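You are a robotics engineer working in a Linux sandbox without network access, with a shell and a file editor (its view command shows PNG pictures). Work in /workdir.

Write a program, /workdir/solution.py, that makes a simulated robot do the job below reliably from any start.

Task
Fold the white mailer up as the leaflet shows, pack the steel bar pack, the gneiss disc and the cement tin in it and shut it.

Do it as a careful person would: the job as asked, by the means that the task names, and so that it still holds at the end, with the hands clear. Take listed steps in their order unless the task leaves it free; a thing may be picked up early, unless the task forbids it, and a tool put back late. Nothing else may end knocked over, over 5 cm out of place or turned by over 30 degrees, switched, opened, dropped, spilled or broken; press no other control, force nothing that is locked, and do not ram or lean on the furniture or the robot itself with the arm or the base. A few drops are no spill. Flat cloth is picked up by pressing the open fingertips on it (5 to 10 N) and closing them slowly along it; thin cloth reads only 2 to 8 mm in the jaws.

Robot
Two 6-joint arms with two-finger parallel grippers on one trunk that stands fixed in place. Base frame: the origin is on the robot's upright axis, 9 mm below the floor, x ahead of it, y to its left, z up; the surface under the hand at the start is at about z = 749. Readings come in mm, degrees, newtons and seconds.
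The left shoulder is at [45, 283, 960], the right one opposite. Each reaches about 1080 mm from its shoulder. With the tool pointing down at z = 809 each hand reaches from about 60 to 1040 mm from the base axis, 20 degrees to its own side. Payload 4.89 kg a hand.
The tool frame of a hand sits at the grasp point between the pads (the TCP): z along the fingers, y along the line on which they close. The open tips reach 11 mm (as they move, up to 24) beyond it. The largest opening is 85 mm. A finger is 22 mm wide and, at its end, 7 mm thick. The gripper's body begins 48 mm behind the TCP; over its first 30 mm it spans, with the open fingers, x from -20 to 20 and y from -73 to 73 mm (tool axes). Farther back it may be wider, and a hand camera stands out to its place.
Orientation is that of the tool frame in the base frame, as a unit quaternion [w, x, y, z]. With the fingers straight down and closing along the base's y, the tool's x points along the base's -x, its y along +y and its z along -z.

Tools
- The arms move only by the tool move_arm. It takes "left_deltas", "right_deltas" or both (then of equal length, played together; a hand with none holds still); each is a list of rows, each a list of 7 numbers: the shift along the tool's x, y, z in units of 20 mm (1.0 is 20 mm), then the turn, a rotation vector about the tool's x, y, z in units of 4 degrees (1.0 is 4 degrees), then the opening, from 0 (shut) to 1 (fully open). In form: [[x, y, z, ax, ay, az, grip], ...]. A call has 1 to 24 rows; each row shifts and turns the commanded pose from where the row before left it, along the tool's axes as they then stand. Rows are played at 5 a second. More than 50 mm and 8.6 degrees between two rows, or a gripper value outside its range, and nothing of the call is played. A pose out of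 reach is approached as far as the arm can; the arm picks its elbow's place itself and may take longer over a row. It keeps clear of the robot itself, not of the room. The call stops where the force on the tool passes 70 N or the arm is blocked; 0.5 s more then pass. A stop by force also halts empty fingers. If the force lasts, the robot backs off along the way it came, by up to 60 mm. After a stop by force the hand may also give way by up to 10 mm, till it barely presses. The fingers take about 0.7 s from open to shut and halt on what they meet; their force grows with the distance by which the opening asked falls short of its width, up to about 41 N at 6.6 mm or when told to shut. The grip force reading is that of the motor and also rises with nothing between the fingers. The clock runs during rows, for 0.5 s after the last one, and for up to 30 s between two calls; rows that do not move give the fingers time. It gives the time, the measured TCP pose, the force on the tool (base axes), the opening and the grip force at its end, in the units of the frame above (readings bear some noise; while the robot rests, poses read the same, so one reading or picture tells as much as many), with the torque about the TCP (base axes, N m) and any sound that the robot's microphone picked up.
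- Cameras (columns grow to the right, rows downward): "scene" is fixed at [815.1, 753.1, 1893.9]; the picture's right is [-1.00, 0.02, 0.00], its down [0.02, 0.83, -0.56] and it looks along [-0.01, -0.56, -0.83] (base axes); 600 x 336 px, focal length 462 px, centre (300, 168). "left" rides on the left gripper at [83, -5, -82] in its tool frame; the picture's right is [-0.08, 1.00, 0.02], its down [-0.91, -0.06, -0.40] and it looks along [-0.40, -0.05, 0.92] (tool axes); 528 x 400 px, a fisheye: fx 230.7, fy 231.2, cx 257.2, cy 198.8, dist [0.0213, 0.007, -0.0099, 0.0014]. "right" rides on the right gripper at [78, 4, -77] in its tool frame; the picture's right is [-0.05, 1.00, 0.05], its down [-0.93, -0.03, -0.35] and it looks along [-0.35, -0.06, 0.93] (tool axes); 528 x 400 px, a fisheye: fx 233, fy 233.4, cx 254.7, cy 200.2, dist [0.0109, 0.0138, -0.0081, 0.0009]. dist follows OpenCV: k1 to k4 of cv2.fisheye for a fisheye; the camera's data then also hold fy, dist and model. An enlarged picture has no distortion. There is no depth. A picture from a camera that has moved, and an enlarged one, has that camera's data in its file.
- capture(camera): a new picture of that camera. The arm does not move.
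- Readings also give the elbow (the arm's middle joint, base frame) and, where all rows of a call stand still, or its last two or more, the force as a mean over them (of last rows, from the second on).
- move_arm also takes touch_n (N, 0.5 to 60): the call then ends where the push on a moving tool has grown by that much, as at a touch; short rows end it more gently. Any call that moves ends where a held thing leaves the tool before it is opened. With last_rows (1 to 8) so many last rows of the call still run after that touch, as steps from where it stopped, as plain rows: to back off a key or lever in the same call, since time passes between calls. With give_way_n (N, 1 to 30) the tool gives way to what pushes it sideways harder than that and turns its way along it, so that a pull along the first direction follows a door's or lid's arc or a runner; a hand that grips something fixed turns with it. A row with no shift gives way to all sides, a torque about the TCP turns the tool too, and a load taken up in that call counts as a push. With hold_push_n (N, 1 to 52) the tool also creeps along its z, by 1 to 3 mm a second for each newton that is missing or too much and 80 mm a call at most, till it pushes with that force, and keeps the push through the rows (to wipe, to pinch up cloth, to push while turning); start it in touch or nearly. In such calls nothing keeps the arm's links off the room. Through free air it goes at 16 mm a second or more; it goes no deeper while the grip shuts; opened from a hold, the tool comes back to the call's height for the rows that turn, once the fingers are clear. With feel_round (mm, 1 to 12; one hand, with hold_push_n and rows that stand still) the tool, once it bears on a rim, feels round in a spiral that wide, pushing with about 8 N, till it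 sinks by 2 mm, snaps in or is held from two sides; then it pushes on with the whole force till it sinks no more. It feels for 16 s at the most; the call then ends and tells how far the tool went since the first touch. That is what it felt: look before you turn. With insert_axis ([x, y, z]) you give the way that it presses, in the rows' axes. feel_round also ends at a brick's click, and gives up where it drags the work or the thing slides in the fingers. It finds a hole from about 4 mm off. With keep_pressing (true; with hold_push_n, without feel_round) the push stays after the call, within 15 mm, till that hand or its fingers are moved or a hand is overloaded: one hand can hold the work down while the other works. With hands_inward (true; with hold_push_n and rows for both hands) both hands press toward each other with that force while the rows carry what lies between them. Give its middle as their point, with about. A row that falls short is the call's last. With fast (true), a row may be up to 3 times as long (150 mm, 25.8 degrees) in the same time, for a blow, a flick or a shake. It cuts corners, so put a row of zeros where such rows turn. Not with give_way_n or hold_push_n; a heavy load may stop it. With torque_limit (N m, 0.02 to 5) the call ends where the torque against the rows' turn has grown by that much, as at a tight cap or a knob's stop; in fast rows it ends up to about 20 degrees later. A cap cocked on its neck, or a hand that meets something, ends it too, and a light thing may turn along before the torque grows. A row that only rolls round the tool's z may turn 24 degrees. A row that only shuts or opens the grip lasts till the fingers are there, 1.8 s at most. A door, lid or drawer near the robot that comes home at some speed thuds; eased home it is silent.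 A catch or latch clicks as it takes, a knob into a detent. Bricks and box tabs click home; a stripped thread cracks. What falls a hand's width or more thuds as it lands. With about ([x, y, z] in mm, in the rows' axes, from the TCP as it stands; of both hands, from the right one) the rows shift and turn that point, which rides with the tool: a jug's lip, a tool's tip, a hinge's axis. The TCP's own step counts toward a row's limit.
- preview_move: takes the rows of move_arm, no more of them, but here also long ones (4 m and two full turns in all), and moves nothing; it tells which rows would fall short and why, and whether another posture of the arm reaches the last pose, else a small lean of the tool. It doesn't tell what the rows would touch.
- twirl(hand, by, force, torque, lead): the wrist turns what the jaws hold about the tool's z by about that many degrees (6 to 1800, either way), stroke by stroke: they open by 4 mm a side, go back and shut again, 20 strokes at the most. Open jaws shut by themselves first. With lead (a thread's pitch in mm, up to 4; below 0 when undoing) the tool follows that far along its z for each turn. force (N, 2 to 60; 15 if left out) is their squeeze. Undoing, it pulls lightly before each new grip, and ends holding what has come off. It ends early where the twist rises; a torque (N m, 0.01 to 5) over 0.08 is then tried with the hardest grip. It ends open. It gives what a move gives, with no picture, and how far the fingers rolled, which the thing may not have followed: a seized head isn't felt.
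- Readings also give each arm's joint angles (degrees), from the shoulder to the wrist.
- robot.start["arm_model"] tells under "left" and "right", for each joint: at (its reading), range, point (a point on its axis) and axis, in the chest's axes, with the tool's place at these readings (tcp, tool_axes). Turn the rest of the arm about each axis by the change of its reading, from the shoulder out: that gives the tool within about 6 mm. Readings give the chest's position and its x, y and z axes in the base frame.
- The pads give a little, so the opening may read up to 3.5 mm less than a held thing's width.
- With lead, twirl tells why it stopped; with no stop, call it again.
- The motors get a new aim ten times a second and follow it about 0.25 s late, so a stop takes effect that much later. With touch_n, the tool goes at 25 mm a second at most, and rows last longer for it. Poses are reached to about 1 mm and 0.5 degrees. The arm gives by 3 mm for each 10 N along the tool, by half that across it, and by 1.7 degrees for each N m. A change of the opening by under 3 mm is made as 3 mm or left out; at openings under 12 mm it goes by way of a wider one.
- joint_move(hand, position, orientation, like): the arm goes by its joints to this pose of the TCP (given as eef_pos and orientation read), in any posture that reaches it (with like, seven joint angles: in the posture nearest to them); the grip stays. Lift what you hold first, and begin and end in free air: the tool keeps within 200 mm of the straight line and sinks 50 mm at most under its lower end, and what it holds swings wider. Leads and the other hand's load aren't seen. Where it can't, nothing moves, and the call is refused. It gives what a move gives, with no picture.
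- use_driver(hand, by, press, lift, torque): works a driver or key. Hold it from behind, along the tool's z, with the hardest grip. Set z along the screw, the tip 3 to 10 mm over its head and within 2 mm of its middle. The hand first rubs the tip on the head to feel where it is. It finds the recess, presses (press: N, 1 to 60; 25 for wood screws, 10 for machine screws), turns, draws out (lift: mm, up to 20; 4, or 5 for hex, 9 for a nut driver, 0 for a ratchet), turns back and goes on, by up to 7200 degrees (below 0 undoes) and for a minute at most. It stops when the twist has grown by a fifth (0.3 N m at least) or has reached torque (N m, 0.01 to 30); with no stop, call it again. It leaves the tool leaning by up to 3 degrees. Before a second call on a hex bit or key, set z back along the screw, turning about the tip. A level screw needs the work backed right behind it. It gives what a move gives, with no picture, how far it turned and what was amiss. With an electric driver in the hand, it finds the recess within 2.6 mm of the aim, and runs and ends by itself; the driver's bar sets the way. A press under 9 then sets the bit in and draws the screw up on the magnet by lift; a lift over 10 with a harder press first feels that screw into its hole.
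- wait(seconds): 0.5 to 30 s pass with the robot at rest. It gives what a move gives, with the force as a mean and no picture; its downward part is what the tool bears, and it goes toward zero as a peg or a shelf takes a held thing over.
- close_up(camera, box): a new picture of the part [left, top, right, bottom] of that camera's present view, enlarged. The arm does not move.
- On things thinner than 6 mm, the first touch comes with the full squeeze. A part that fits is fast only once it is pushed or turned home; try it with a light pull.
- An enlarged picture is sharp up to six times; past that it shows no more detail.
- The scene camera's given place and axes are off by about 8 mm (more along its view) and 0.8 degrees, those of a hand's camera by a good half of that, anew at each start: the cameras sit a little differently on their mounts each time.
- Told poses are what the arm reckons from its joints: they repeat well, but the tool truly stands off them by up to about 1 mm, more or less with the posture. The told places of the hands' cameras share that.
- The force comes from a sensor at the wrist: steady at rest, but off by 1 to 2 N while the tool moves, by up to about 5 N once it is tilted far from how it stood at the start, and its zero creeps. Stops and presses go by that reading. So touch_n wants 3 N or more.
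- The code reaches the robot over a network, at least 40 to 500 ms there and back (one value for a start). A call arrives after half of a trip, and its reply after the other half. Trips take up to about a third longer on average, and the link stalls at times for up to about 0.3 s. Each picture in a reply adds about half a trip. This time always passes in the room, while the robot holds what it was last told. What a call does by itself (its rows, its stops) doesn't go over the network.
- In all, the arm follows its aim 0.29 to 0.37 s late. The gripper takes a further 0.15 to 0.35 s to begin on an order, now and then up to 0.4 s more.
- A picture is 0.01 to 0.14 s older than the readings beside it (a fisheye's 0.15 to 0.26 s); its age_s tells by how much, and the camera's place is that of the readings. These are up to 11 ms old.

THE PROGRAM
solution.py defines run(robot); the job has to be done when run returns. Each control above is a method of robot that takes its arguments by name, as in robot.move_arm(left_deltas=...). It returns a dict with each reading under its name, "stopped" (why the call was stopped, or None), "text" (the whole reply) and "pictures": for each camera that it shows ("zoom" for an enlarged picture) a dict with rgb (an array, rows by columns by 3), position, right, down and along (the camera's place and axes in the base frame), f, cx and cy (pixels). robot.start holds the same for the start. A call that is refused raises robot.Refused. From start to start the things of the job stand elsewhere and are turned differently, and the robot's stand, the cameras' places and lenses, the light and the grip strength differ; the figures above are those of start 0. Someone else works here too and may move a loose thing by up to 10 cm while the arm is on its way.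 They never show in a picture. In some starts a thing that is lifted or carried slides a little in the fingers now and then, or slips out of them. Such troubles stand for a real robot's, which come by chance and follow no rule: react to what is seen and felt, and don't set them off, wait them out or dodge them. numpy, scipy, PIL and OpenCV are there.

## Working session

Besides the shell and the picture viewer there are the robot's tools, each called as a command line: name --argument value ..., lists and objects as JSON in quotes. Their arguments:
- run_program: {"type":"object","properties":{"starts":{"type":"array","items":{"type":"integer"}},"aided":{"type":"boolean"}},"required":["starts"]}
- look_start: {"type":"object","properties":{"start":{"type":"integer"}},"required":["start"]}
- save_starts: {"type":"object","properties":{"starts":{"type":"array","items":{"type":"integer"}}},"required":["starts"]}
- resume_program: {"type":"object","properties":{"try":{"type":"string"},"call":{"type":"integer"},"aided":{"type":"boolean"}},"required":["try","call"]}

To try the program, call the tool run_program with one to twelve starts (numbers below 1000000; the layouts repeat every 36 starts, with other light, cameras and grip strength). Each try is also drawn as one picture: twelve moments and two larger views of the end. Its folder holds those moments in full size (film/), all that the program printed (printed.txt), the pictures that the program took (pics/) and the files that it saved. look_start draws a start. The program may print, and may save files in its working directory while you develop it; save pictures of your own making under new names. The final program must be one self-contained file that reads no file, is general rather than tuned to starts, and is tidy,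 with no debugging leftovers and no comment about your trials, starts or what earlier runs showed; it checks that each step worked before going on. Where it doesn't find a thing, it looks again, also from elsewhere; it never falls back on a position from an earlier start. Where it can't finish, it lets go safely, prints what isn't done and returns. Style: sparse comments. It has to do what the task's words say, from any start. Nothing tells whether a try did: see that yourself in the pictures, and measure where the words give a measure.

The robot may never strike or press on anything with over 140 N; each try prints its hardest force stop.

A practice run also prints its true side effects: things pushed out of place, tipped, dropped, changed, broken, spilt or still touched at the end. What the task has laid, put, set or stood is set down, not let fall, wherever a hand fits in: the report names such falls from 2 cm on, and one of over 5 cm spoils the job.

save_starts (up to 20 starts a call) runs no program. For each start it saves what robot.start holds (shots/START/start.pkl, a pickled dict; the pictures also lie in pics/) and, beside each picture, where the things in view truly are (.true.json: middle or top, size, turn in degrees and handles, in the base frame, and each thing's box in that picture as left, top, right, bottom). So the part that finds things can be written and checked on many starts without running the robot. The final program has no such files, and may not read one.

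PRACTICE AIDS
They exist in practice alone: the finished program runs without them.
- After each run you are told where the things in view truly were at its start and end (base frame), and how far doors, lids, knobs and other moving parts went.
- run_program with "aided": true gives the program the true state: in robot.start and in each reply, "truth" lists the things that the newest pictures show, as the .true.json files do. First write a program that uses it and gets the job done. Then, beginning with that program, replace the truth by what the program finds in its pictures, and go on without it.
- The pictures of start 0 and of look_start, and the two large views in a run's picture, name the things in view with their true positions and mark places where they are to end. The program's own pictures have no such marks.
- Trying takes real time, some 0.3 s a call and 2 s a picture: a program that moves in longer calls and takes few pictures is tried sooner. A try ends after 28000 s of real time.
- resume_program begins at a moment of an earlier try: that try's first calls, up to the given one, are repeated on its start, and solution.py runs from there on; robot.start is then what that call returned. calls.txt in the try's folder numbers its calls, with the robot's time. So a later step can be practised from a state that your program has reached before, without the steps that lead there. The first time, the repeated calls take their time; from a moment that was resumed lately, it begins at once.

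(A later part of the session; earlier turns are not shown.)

```bash
cd /workdir && wc -l src/*.py && cat build.sh
```

```text
   127 src/10_geom.py
   186 src/20_arms.py
   175 src/30_eyes.py
   183 src/32_table.py
   116 src/34_shape.py
    69 src/38_slide.py
   120 src/39_poses.py
   239 src/40_job.py
   136 src/45_carry.py
   142 src/50_fold.py
    63 src/60_pack.py
    90 src/70_lid.py
    52 src/80_run.py
    67 src/clr.py
    83 src/dev.py
    32 src/e1.py
    20 src/exp.py
    12 src/exp_full.py
    15 src/fit_test.py
    64 src/lib0.py
   100 src/mock.py
     7 src/mock_fold.py
     9 src/mock_plan.py
    46 src/off.py
     1 src/state.py
  2154 total
#!/bin/bash
cd /workdir; cat src/[1-9]*.py > final.py; if [ "$1" = final ]; then cp final.py solution.py; else cat final.py src/dev.py src/state.py src/exp.py > solution.py; fi; python3 -m py_compile solution.py
```

```bash
cd /workdir && cat src/10_geom.py src/20_arms.py
```

```text
"""Folds the white mailer as its leaflet shows, packs three things in it and shuts it.

Lengths are in mm, angles in degrees. The box frame lies on the table under the middle of
the mailer's floor: x to its right, y toward the lid, z up. A side is +1 (right) or -1 (left).
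"""
import itertools
import re

import cv2
import numpy as np
from scipy import ndimage
from scipy.optimize import least_squares
from scipy.spatial.transform import Rotation

X, Y, Z = np.eye(3)
HAND = {1: "right", -1: "left"}


class Failed(Exception):
    """A step did not work."""


class Slipped(Failed):
    """A carried thing has left the fingers."""


def vec(*values):
    return np.array(values, float)


def unit(v):
    v = np.asarray(v, float)
    return v / np.linalg.norm(v, axis=-1, keepdims=True)


def sin(degrees):
    return np.sin(np.radians(degrees))


def cos(degrees):
    return np.cos(np.radians(degrees))


def bearing(v):
    return np.degrees(np.arctan2(v[..., 1], v[..., 0]))


def wrap(degrees):
    return (degrees + 180) % 360 - 180


def turn(axis, degrees):
    return Rotation.from_rotvec(np.asarray(axis) * np.radians(degrees)).as_matrix()


def frame(origin, axes=np.eye(3)):
    T = np.eye(4)
    T[:3, :3], T[:3, 3] = axes, origin
    return T


def flat_frame(x, y, z, yaw):
    return frame((x, y, z), turn(Z, yaw))


def apply(T, points):
    return np.asarray(points, float) @ T[:3, :3].T + T[:3, 3]


def lifted(points, z):
    points = np.asarray(points, float)
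    return np.concatenate([points, np.full(points.shape[:-1] + (1,), float(z))], -1)


# ---------------------------------------------------------------- the mailer's die cut

CARD = 3.0
HALF_DEPTH = 61.5
EAR_X, SIDE_X, TOP_X, INNER_X, END_X = 100.0, 103.3, 166.2, 173.1, 233.0
LID_Y, FLAP_Y, END_Y, WING_X = 124.5, 244.0, 301.0, 91.7
HEIGHT = 64.5
BLANK_MIDDLE = vec(0, 60, 0)


def die_cut():
    """Each panel's parent, a point of its crease, the crease's axis and its flat outline."""
    def both(half):
        return half + [(-x, y) for x, y in half[::-1]]

    d = HALF_DEPTH
    panels = {
        "floor": (None, (0, 0), X, both([(SIDE_X, -d), (SIDE_X, d)])),
        "front": ("floor", (0, -d), -X, both([(0.1, -113.7), (5.3, -115.1), (9.1, -119), (10.5, -124.2),
                                              (EAR_X, -124.2), (EAR_X, -d)])),
        "back": ("floor", (0, d), X, both([(EAR_X, d), (EAR_X, LID_Y)])),
        "lid": ("back", (0, LID_Y), X, both([(WING_X, LID_Y), (WING_X, FLAP_Y)])),
        "flap": ("lid", (0, FLAP_Y), X, both([(86.5, FLAP_Y), (86.5, 279), (83.6, 290), (75.5, 298), (64.5, END_Y)])),
    }
    ear = [(EAR_X, 64.6), (152.3, 64.6), (156.3, 68.5), (156.3, 106), (131.6, 120), (EAR_X, 122.2)]
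    wing = [(WING_X, 128), (100, 129), (120, 143), (133, 159), (144.8, 179), (144.8, 220), (WING_X, 238.5)]
    for s in HAND:
        for name, parent, x, outline in (
                ("front ear", "front", EAR_X, [(x, -y) for x, y in ear[::-1]]),
                ("back ear", "back", EAR_X, ear),
                ("wing", "lid", WING_X, wing),
                ("outer", "floor", SIDE_X, [(SIDE_X, -63), (TOP_X, -63), (TOP_X, 63), (SIDE_X, 63)]),
                ("top", ("outer", s), TOP_X, [(TOP_X, -59), (INNER_X, -58.7), (INNER_X, 58.7), (TOP_X, 59)]),
                ("inner", ("top", s), INNER_X, [(INNER_X, -58.7), (END_X, -55.5), (END_X, 55.5), (INNER_X, 58.7)])):
            panels[name, s] = (parent, (s * x, 0), -s * Y, [(s * u, v) for u, v in outline[::s]])
    return panels


PANELS = die_cut()


def panel_frames(angles):
    """What takes each flat panel to its place in the box frame, at these crease angles."""
    frames = {None: np.eye(4)}
    for name, (parent, crease, axis, _) in PANELS.items():
        R, pivot = turn(axis, angles.get(name, 0.0)), vec(*crease, CARD / 2)
        frames[name] = frames[parent] @ frame(pivot - R @ pivot, R)
    return frames


def outside(name, angles, u, v):
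    """Where the point (u, v) of a flat panel's underside is at these crease angles."""
    return apply(panel_frames(angles)[name], (u, v, 0))


# ---------------------------------------------------------------- the arms

FULL_OPENING = 85.0
PAD = 7.0
SINKING_SPEED = 55
PLATE_X = 175.0
SHOULDER = vec(60, 420, 960)


def tip_length(opening):
    """How far the fingertips reach beyond the TCP."""
    return np.sqrt(57.5 ** 2 - (opening / 2 - 5.5) ** 2) - 33.2


def hand_axes(lean=(0, 0), camera=-90):
    """Tool axes with the wrist leaning by so many degrees toward +x and +y, the camera at that bearing."""
    down = np.array([[1, 0, 0], [0, -1, 0], [0, 0, -1.0]])
    return turn(vec(-lean[1], lean[0], 0), 1) @ turn(Z, camera) @ down


def hand_pose(tip, lean=(0, 0), camera=-90, opening=0.0, corner=(0, 0)):
    """The TCP's pose that puts the fingertips' middle, or a point that far from it in tool x and y, at tip."""
    R = hand_axes(lean, camera)
    return frame(vec(*tip) - R @ vec(*corner, tip_length(opening)), R)


def mirrored(side, pose):
    """A pose of the right hand in the box frame, or its mirror image for the left hand."""
    return np.diag([side, 1, 1, 1]) @ pose @ np.diag([1, side, 1, 1])


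def lean_and_roll(T):
    """A hand's lean, and how far its camera is turned from facing the robot."""
    up = -T[:3, 2]
    lean = np.degrees(np.arccos(np.clip(up[2], -1, 1))) * up[:2] / (np.hypot(*up[:2]) + 1e-9)
    return vec(*lean, wrap(bearing(turn(vec(-lean[1], lean[0], 0), -1) @ T[:3, 0]) - 180))


def wrist_posture(side, T):
    """Mirrored to a left arm and seen from its shoulder: the wrist's centre, the way its link points and the arm's heading."""
    z = T[..., :3, 2] * (1, -side, 1)
    wrist = T[..., :3, 3] * (1, -side, 1) - 242.1 * z - SHOULDER
    span = np.maximum(np.hypot(wrist[..., 0], wrist[..., 1]), 134.0)
    heading = bearing(wrist) + np.degrees(np.arcsin(133.9 / span))
    out = np.stack([cos(heading), sin(heading), 0 * heading], -1)
    return wrist, unit(np.cross(z, np.cross(Z, out))), out


def wrist_balls(side, T):
    """The centres and radii of balls that enclose the wrist and the forearm's end."""
    wrist, link, out = wrist_posture(side, T)
    across = np.cross(Z, out)
    end = wrist - 100 * link + 127 * across
    centres = ([wrist - way * link for way in (0, 60, 120)] + [end + way * across for way in (-65, 0, 40)]
               + [end + way * (0.3 * Z - out) for way in (70, 140, 210)])
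    return (np.stack(centres, -2) + SHOULDER) * (1, -side, 1), vec(45, 45, 45, 50, 60, 45, 48, 48, 48)


def joint_room(side, T):
    """About how many degrees the arm keeps from its joint limits, singular postures, mounting plate and other shoulder."""
    wrist, link, out = wrist_posture(side, T)
    z, x = T[..., :3, 2] * (1, -side, 1), T[..., :3, 0] * (1, -side, 1)
    across, end = np.cross(Z, out), wrist - 100 * link
    r, h = (end * out).sum(-1), end[..., 2]
    elbow = np.degrees(np.arccos(np.clip((r * r + h * h - 425 ** 2 - 392.3 ** 2) / (2 * 425 * 392.3), -1, 1)))
    shoulder = np.degrees(np.arctan2(r, h) - np.arctan2(392.3 * sin(elbow), 425 + 392.3 * cos(elbow)))
    pitch = shoulder + elbow + np.degrees(np.arctan2(link[..., 2], (link * out).sum(-1)))
    swing = np.degrees(np.arccos(np.abs((z * across).sum(-1))))
    roll = np.degrees(np.arccos(np.clip(-(x * link).sum(-1), -1, 1)))
    plate = np.linalg.norm(np.maximum((end - 20 * link)[..., ::2] - (115, -163), 0), axis=-1) - 50
    return np.minimum.reduce([elbow - 15, 160 - elbow, 112 - shoulder, 273 - pitch, swing - 10, 175 - roll,
                              plate / 2, (np.linalg.norm(wrist[..., :2] + (0, 840), axis=-1) - 250) / 3])


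def leanings(side, tip, camera=180):
    """Poses with the shut fingers at a point, leaning more and more toward the shoulder."""
    toward = unit(vec(60, -420 * side) - tip[:2])
    return (hand_pose(tip, lean * toward, camera) for lean in range(0, 37, 3))


def first_in_reach(side, poses):
    return next((pose for pose in poses if joint_room(side, pose) > 8), None)


class Arms:
    """Turns paths of poses in the base frame into move_arm calls."""

    def __init__(self, robot):
        self.robot, self.reading = robot, robot.start
        self.aim = {s: self.pose(s) for s in HAND}
        self.opening = {s: min(self.width(s), FULL_OPENING) for s in HAND}
        self.heard, self.carrier, self.pressing = "", None, None
        self.low = 850.0

    def pose(self, side):
        w, x, y, z = self.reading[HAND[side] + "_orientation"]
        return frame(self.reading[HAND[side] + "_eef_pos"], Rotation.from_quat([x, y, z, w]).as_matrix())

    def width(self, side):
        return self.reading[HAND[side] + "_grip_width"]

    def force(self, side):
        return vec(*self.reading[HAND[side] + "_wrist_force"])

    def tip(self, side):
        return apply(self.pose(side), (0, 0, tip_length(self.width(side))))

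    def shifted(self, side, shift):
        return frame(shift) @ self.aim[side]

    def note(self, reading):
        self.reading = reading
        self.heard += " ".join(line for line in reading["text"].splitlines() if "sound" in line or "heard" in line)

    def wait(self, seconds):
        self.note(self.robot.wait(seconds=seconds))

    def rows(self, paths, speed):
        """Evenly timed poses along the paths, one list for each hand."""
        count = max(map(len, paths.values()))
        keys = {}
        for s, path in paths.items():
            poses = [self.aim[s], *path] + [path[-1]] * (count - len(path))
            keys[s] = np.array([[*T[:3, 3], *lean_and_roll(T)] for T in poses])
        costs = []
        for key in keys.values():
            step = np.diff(key, axis=0)
            costs += [np.linalg.norm(step[:, :3], axis=1) * 5 / speed, (np.linalg.norm(step[:, 3:5], axis=1) + abs(step[:, 5])) / 8,
                      -step[:, 2] * (key[1:, 2] < self.low) * 5 / SINKING_SPEED]
        clock = np.r_[0, np.cumsum(np.max(costs, axis=0) + 1e-6)]
        ticks = np.linspace(0, clock[-1], int(np.ceil(clock[-1])) + 1)[1:]
        spaced = {s: np.array([np.interp(ticks, clock, column) for column in k.T]).T for s, k in keys.items()}
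        return {s: [frame(k[:3], hand_axes(k[3:5], k[5] + 180)) for k in rows] for s, rows in spaced.items()}

    def move(self, paths, speed=200, opening=None, rest=0, **options):
        """Follows a path with each hand given. Returns whether a touch ended the move."""
        poses = {s: path + path[-1:] * rest for s, path in self.rows(paths, speed).items()}
        if opening is not None:
            self.opening.update({s: opening for s in paths})
        done = 0
        while done < len(next(iter(poses.values()))):
            deltas = {HAND[s] + "_deltas": [self.row_to(s, T) for T in path[done:done + 24]] for s, path in poses.items()}
            self.note(self.robot.move_arm(**deltas, **options))
            stopped = self.reading["stopped"]
            if stopped or "hold_push_n" in options:
                self.aim.update({s: self.pose(s) for s in (HAND if stopped else paths)})
            if not stopped:
                done += 24
            elif "as was asked" in stopped:
                return True
            elif "left the tool" not in stopped:
                raise Failed("a move was " + stopped)
            elif self.carrier:
                raise Slipped("it slipped from the fingers")
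            else:
                done += int(re.search(r"\d+|$", stopped).group() or 1)
        if any(np.linalg.norm((self.aim[s] - self.pose(s))[:3, 3]) > 25 for s in paths):
            raise Failed("a hand did not get where it was sent")
        return False

    def row_to(self, side, T):
        step, self.aim[side] = np.linalg.inv(self.aim[side]) @ T, T
        spin = Rotation.from_matrix(step[:3, :3]).as_rotvec(degrees=True)
        return np.r_[step[:3, 3] / 20, spin / 4, self.opening[side] / FULL_OPENING].tolist()

    def grip(self, side, opening):
        self.move({side: [self.aim[side]]}, opening=opening)
        return self.width(side)

    def press(self, side, newtons):
        """Presses straight down, and goes on doing so until this hand is moved again."""
        down = self.aim[side][:3, :3].T @ -Z
        self.pressing = side
        for _ in range(3):
            self.move({side: [self.aim[side]]}, rest=4, hold_push_n=newtons, keep_pressing=True, insert_axis=down.tolist())
            if self.force(side)[2] > 0.7 * newtons:
                return
        raise Failed("a hand could not hold the mailer down")

    def let_up(self, side):
        """Ends a press, which has left the commanded pose deeper than the hand."""
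        self.pressing = None
        self.move({side: [self.shifted(side, 28 * Z)]})
        self.aim[side] = self.pose(side)
```

```bash
cd /workdir && cat src/30_eyes.py src/32_table.py
```

```text
# ---------------------------------------------------------------- seeing

def brightness(rgb):
    return np.log(rgb.mean(-1) + 8)


def tint(rgb, red, green, blue):
    return np.log(rgb + 8) @ np.float32([red, green, blue])


def greenness(rgb):
    return tint(rgb, -0.7, 1, -0.3)


def blurred(image, sigma):
    """A Gaussian blur that passes over unseen (NaN) cells."""
    seen = np.isfinite(image)
    total, weight = (cv2.GaussianBlur(np.float32(a), (0, 0), sigma) for a in (np.where(seen, image, 0), seen))
    return np.where(seen, total / np.maximum(weight, 1e-6), np.nan)


def grid(T, xs, ys, step):
    """Points in the xy plane of a frame: rows go along y, columns along x."""
    x, y = np.meshgrid(np.arange(*xs, step), np.arange(*ys, step))
    return apply(T, np.stack([x, y, 0 * x], -1))


def finger_shapes(opening):
    """Points that enclose each finger's pad and links, in the tool frame."""
    half, tip = opening / 2, tip_length(opening)
    pad = [(11, half, tip), (11, half + 10, tip), (11, half, tip - 45), (11, half + 13, tip - 45)]
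    links = [(18, half, tip - 40), (18, half + 28, tip - 48), (20, 62, -63), (20, 0, -48), (35, 50, -80), (35, 0, -80)]
    return [np.concatenate([np.multiply(part, (x, y, 1)) for x in (-1, 0, 1)]) for part in (pad, links) for y in (-1, 1)]


class View:
    """A hand camera's picture. Its mount holds how far the camera truly sits off its told place."""

    def __init__(self, picture, side, mount, hand, opening):
        self.lens, self.side, self.mount = picture, side, mount
        self.told = frame(picture["position"], np.column_stack([picture[k] for k in ("right", "down", "along")]))
        self.rgb = np.float32(picture["rgb"])
        hidden = np.ones(self.rgb.shape[:2], np.uint8)
        cv2.circle(hidden, (round(picture["cx"]), round(picture["cy"])), round(1.08 * picture["f"]), 0, -1)
        for part in finger_shapes(opening):
            hull = cv2.convexHull(np.int32(self.pixels(apply(hand, part))))
            cv2.fillConvexPoly(hidden, hull, 1)
            cv2.polylines(hidden, [hull], True, 1, 16)
        self.rgb[hidden > 0] = np.nan

    def pose(self, mount=None):
        mount = self.mount if mount is None else mount
        return self.told @ frame(mount[:3], turn(mount[3:], 1))

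    def pixels(self, points, mount=None):
        lens = self.lens
        x, y, z = np.moveaxis(apply(np.linalg.inv(self.pose(mount)), points), -1, 0)
        r = np.hypot(x, y) + 1e-9
        angle = np.minimum(np.arctan2(r, z), 1.5)
        scale = angle * np.polyval([*lens["dist"][::-1], 1], angle ** 2) / r
        return np.stack([lens["cx"] + lens["f"] * x * scale, lens["cy"] + lens["fy"] * y * scale], -1)

    def cast(self, points, height):
        """Where the lines of sight through the points are at that height."""
        eye = self.pose()[:3, 3]
        return eye + (points - eye) * (height - eye[2]) / (points[..., 2:] - eye[2])

    def colours(self, points):
        """The colours at a two-dimensional array of points; NaN where they are not seen."""
        at = np.float32(self.pixels(points))
        return cv2.remap(self.rgb, at[..., 0], at[..., 1], cv2.INTER_LINEAR, borderValue=(np.nan,) * 3)


def free_edges(spacing=7.0):
    """For each panel, points on the flat blank's outline and the outward normals there."""
    outlines = {name: np.float32(panel[3]) for name, panel in PANELS.items()}

    def clear(point):
        return all(cv2.pointPolygonTest(o, tuple(map(float, point)), True) < -5 for o in outlines.values())
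    edges = {}
    for name, outline in outlines.items():
        samples = []
        for a, b in zip(outline, np.roll(outline, -1, 0)):
            count = int(round(np.linalg.norm(b - a) / spacing))
            normal = unit([b[1] - a[1], a[0] - b[0]])
            samples += [(*p, CARD, *normal, 0) for p in a + np.outer((np.arange(count) + 0.5) / max(count, 1), b - a)
                        if clear(p + 6 * normal) and not (abs(p[0]) > END_X - 0.1 and 16 < abs(p[1]) < 48)]
        edges[name] = np.reshape(samples, (-1, 2, 3))
    return edges


EDGES = free_edges()


def outline_of(names):
    return np.concatenate([EDGES[name] for name in names])


def search_outline(views, outline, around, reach, yaws, step=5.0):
    """The frame within reach of another, turned by one of the yaws, where a bright outline fits best."""
    half = int(np.ceil(np.abs(outline[:, 0, :2]).max() * 1.1 / step))
    size = (int(reach / step) + half) * step
    cells = grid(around, (-size, size + 1), (-size, size + 1), step)
    field = 0
    for view in views:
        slope = np.stack(np.gradient(blurred(brightness(view.colours(cells)), 1.2))[::-1], -1)
        field = field - np.nan_to_num(slope / (np.linalg.norm(slope, axis=-1, keepdims=True) + 0.02))
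    fits = []
    for yaw in yaws:
        points, normals = np.moveaxis(outline @ turn(Z, yaw).T, 1, 0)
        template = np.zeros((2 * half + 1, 2 * half + 1, 2), np.float32)
        column, row = np.clip(np.round(points[:, :2] / step).astype(int) + half, 0, 2 * half).T
        np.add.at(template, (row, column), normals[:, :2])
        _, score, _, at = cv2.minMaxLoc(cv2.matchTemplate(np.float32(field), template, cv2.TM_CCORR))
        fits.append((score, *((vec(*at) + half) * step - size), 0, yaw))
    return around @ flat_frame(*max(fits)[1:])


class Sighting:
    """Where a view shows the edges that an outline, laid in a frame, leads one to expect."""

    def __init__(self, view, T, outline, reach, feature=brightness, least=0.08):
        points, normals = apply(T, outline[:, 0]), outline[:, 1] @ T[:3, :3].T
        at = view.pixels(points)
        along = unit(view.pixels(points + np.cross(Z, normals)) - at + 1e-9)
        across = along[:, ::-1] * (1, -1)
        scale = ((view.pixels(points + normals) - at) * across).sum(-1)
        across *= np.sign(scale)[:, None]
        offsets = np.arange(-24, 24.1, 0.25)
        lines = np.float32(at[:, None] + offsets[:, None] * across[:, None])
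        rgb = cv2.remap(view.rgb, lines[..., 0], lines[..., 1], cv2.INTER_LINEAR, borderValue=(np.nan,) * 3)
        level = np.exp(feature(rgb))
        drop = np.nan_to_num(-ndimage.gaussian_filter1d(level, 4, order=1, truncate=3))
        drop[abs(offsets) > np.maximum(reach * abs(scale), 2)[:, None]] = 0
        rows, best = np.arange(len(at)), np.clip(drop.argmax(1), 1, len(offsets) - 2)
        self.visible = np.isfinite(level[:, abs(offsets) < 5]).all(1)
        found = (15 * drop[rows, best] > least * level[rows, best]) & (drop[rows, best - 1] > 0) & (drop[rows, best + 1] > 0)
        found &= self.visible
        self.view, self.points, self.pixels, self.across = view, outline[found, 0], lines[rows, best][found], across[found]

    def misses(self, T, mount=None):
        return ((self.view.pixels(apply(T, self.points), mount) - self.pixels) * self.across).sum(-1)


def settle(views, T, outline, reaches=(12, 5, 3), **edge):
    """Slides and turns a frame till its outline lies on the edges seen. Also gives the share that agrees."""
    for reach in reaches:
        seen = [Sighting(view, T, outline, reach, **edge) for view in views]

        def misses(p):
            return np.concatenate([s.misses(T @ flat_frame(p[0], p[1], 0, p[2])) for s in seen] + [p / 20])
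        fit = least_squares(misses, np.zeros(3), loss="cauchy", f_scale=0.3 + reach / 8)
        T = T @ flat_frame(*fit.x[:2], 0, fit.x[2])
    return T, (abs(fit.fun[:-3]) < 2).sum() / max(sum(s.visible.sum() for s in seen), len(outline) / 2)


def calibrate(views, T, height_spread):
    """Fits the flat blank's frame and both cameras' mounts to all the views of it."""
    mounts = {view.side: view.mount for view in views}
    outline, height = outline_of(PANELS), T[2, 3]
    for reach in (20, 10, 5, 3):
        seen = [Sighting(view, T, outline, reach) for view in views]

        def misses(p):
            trial = dict(zip(mounts, p[4:].reshape(-1, 6)))
            pixels = np.concatenate([s.misses(T @ flat_frame(*p[:4]), trial[s.view.side]) for s in seen])
            return np.r_[pixels / (1 + (pixels / (0.3 + reach / 8)) ** 2) ** 0.35, (T[2, 3] + p[2] - height) / height_spread,
                         (p[4:].reshape(-1, 6) / (4, 4, 4, 0.4, 0.4, 0.4)).ravel()]
        p = least_squares(misses, np.concatenate([np.zeros(4), *mounts.values()]), max_nfev=15).x
        T = T @ flat_frame(*p[:4])
        for mount, value in zip(mounts.values(), p[4:].reshape(-1, 6)):
            mount[:] = value
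    return T


def flat_blank_distances():
    """Distances from the flat blank, on a grid of 1 mm with the box frame's origin in its middle."""
    outside_blank = np.ones((1001, 1001), np.uint8)
    for panel in PANELS.values():
        cv2.fillPoly(outside_blank, [np.int32(np.round(panel[3])) + 500], 0)
    return cv2.distanceTransform(outside_blank, cv2.DIST_L2, 5)


BLANK_DISTANCES = flat_blank_distances()


def off_blank(blank, points):
    at = np.clip(np.round(apply(np.linalg.inv(blank), points)).astype(int) + 500, 0, 1000)
    return BLANK_DISTANCES[at[..., 1], at[..., 0]]


def seen_mean(layers):
    """The mean over those views that see a cell; 0 where none does."""
    return np.nansum(layers, 0) / np.maximum(np.isfinite(layers).sum(0), 1)


class Table:
    """Its frame lies at the right end of the near edge, with x along that edge and y away from the robot."""

    STEP = 5.0

    def __init__(self, views, blank):
        centre = apply(blank, BLANK_MIDDLE)
        cells = grid(frame(centre), (-950, 950), (-950, 950), self.STEP)
        beside = np.where(off_blank(blank, cells) > 8, 1, np.nan)
        slopes = []
        for view in views:
            slope = np.stack(np.gradient(blurred(greenness(view.colours(cells)) * beside, 1.5))[::-1], -1)
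            slopes.append(slope / (np.linalg.norm(slope, axis=-1, keepdims=True) + 0.01))
        offsets, field = (cells - centre)[..., :2].reshape(-1, 2), seen_mean(slopes).reshape(-1, 2)
        strong = np.linalg.norm(field, axis=1) > 0.25
        offsets, field = offsets[strong], field[strong]

        def border(inward, farthest):
            normal = vec(cos(inward), sin(inward))
            votes = np.histogram(-offsets @ normal, np.arange(30, farthest, self.STEP), weights=(field @ normal) ** 3)[0]
            votes = ndimage.gaussian_filter1d(votes, 1.5)
            return votes.max(), 30 + self.STEP * (votes.argmax() + 0.5), inward
        _, depth, inward = max(border(a, 500) for a in np.arange(-70, 30, 0.5))
        right, left = (border(inward + a, 900)[1] for a in (90, -90))
        self.frame, self.length = flat_frame(*centre, inward - 90) @ frame((right, -depth, 0)), right + left
        self.cells = grid(self.frame, (-self.length, 0), (0, 900), self.STEP)
        self.room = self.room_from_obstacles(views, blank)

    def room_from_obstacles(self, views, blank):
        """Each cell's distance from the leaflet and from whatever else is large and is not the table's top."""
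        beside = off_blank(blank, self.cells) > 12
        bare = []
        for view in views:
            rgb = view.colours(self.cells)
            green, light = blurred(greenness(rgb), 2), blurred(brightness(rgb), 2)
            sample = beside & np.isfinite(green) & (np.arange(len(green)) * self.STEP < 450)[:, None]
            if sample.sum() > 500:
                plain = (green > np.median(green[sample]) - 0.04) & (light < np.median(light[sample]) + 0.35)
                bare.append(np.where(np.isfinite(green), plain, np.nan))
        taken = ndimage.binary_opening(beside & (seen_mean(bare) < 0.3), np.ones((21, 21)))
        return ndimage.distance_transform_edt(~taken) * self.STEP

    def local(self, points):
        return apply(np.linalg.inv(self.frame), points)

    def refine_edge(self, views, blank):
        u = self.local(blank[:3, 3])[0] + np.arange(-420, 420, 7.0)
        edge = np.array([[(x, 0, 0), -Y] for x in u[u < -20]])
        edge = edge[off_blank(blank, apply(self.frame, edge[:, 0])) > 14]
        above = [view for view in views if self.local(view.told[:3, 3])[1] > 0]
        found, agreed = settle(above, self.frame, edge, (25, 10, 5), feature=greenness, least=0.02)
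        log("   edge agreed", round(agreed, 2))
        if agreed > 0.5:
            self.frame = found @ frame(-self.local(found[:3, 3])[0] * X)


# ---------------------------------------------------------------- the things to pack

PACK, DISC, TIN = "steel bar pack", "gneiss disc", "cement tin"
TINTS = {PACK: (-1, 0, 1), TIN: (1, -1, 0), DISC: (0.7, -1, 0.3)}
LEAST_CONTRAST = {PACK: 0.12, TIN: 0.15, DISC: 0.02}
THING_HEIGHT = 18.0


class Thing:
    """Its frame lies under its middle, with x along its longer side."""

    def __init__(self, name, place, length, width):
        self.name, self.place, self.length, self.width = name, place, length, width

    @property
    def middle(self):
        return self.place[:3, 3]

    def span(self, camera):
        return self.length if camera % 180 == 90 else self.width

    def grasp(self, camera, lean):
        """The hand's pose in the thing's frame, leaning toward its camera about the line on which it closes."""
        toward = vec(cos(camera), sin(camera))
        height = 2.5 + 11 * abs(sin(lean))
        return hand_pose((*(height - 10) * sin(lean) * toward, height), lean * toward, camera, self.span(camera))


def likeness(name, view, cells, blank):
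    """How much of the thing's colour the cells show. The grey disc is not sought on the card or the other things."""
    rgb = view.colours(cells)
    level = tint(rgb, *TINTS[name])
    if name == DISC:
        for other in (PACK, TIN):
            colour = tint(rgb, *TINTS[other])
            vivid = colour > np.nanmedian(np.r_[colour.ravel(), 0]) + 0.4
            if vivid.any():
                level[ndimage.distance_transform_edt(~vivid) * np.linalg.norm(cells[0, 1] - cells[0, 0]) < 14] = np.nan
        if blank is not None:
            level[off_blank(blank, view.cast(cells, blank[2, 3])) < 7] = np.nan
    return level


def spot_thing(name, views, cells, others, blank=None):
    """The cells, clear of the other things, around which the thing's colour stands out; the best first."""
    step = np.linalg.norm(cells[0, 1] - cells[0, 0])
    radius, label = int((60 if name == PACK else 48) / step), int(13 / step) * 2 + 1
    ring = cv2.circle(np.zeros((2 * radius + 1,) * 2, np.uint8), (radius, radius), radius, 1)
    total, weights = 0, 0.3
    for view in views:
        level = blurred(likeness(name, view, cells + THING_HEIGHT / 2 * Z, blank), 3 / step)
        seen = cv2.GaussianBlur(np.float32(np.isfinite(level)), (0, 0), 14 / step) > 0.7
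        filled = cv2.morphologyEx(np.nan_to_num(level, nan=-9), cv2.MORPH_CLOSE, np.ones((label, label))) + 0 * level
        around = cv2.dilate(np.float32(np.where(seen, np.nan_to_num(blurred(filled, 6 / step), nan=-9), -9)), ring)
        score = np.where(seen & (around > -9), blurred(filled, 12 / step) - around, np.nan)
        weight = np.isfinite(score) * (500 / np.linalg.norm(cells - view.told[:3, 3], axis=-1)) ** 3
        total, weights = total + np.nan_to_num(score) * weight, weights + weight
    score = total / weights
    for other in others:
        score[np.linalg.norm(cells - other.middle, axis=-1) < 42] = 0
    peaks = (score > LEAST_CONTRAST[name]) & (score == ndimage.maximum_filter(score, 2 * radius))
    log("   spot", name, np.sort(score[peaks])[::-1][:3].round(2).tolist())
    return cells[peaks][np.argsort(-score[peaks])][:3]


def measure_thing(name, view, middle, blank=None):
    """Fits the thing's shape to its silhouette near a point. Gives None unless it fits."""
    cells = grid(frame(middle + THING_HEIGHT / 2 * Z), (-66, 67), (-66, 67), 1.5)
    level = blurred(likeness(name, view, cells, blank), 1)
    radii = np.linalg.norm((cells - middle)[..., :2], axis=-1)
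    seen = np.isfinite(level)
    if seen[radii < 28].mean() < 0.75 or not seen[radii > 48].any():
        return None
    low, high = np.median(level[seen & (radii > 48)]), np.percentile(level[seen & (radii < 24)], 70)
    cover = np.clip((level[seen] - low) / max(high - low, 0.02) * 2 - 0.5, 0, 1)
    layers = np.array([view.cast(cells[seen], middle[2] + z) - middle for z in np.linspace(0, THING_HEIGHT, 4)])[..., :2]

    def silhouette(p):
        x, y, yaw, length, width = p
        offsets = (layers - (x, y)) @ turn(Z, yaw)[:2, :2]
        if name == PACK:
            return (abs(offsets) - (length / 2, width / 2)).max(-1).min(0)
        return np.linalg.norm(offsets, axis=-1).min(0) - width / 2

    usual = vec(70, 45) if name == PACK else vec(53, 53)
    near = (cells - middle)[seen][(cover > 0.5) & (radii[seen] < 48), :2]
    p = np.r_[0, 0, bearing(np.linalg.eigh(near.T @ near)[1][:, 1]), usual]
    for softness in (3, 1):
        p = least_squares(lambda q: np.r_[0.5 - 0.5 * np.tanh(silhouette(q) / softness) - cover, (q[3:] - usual) * softness ** 2 / 4],
                          p, max_nfev=20).x
    distance = silhouette(p)
    inner, outer = cover[(distance > -6) & (distance < -1.5)], cover[(distance > 2) & (distance < 7)]
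    if not (inner.size and outer.size) or inner.mean() - outer.mean() < 0.45 or abs(p[3:] / usual - 1).max() > 0.25:
        return None
    return Thing(name, flat_frame(*(middle + vec(*p[:2], 0)), p[2] * (name == PACK)), p[3 if name == PACK else 4], p[4])


def find_thing(name, views, cells, others, blank=None):
    for middle in spot_thing(name, views, cells, others, blank):
        for view in sorted(views, key=lambda v: np.linalg.norm(v.told[:3, 3] - middle)):
            thing = measure_thing(name, view, middle, blank)
            if thing:
                return thing
    return None
```

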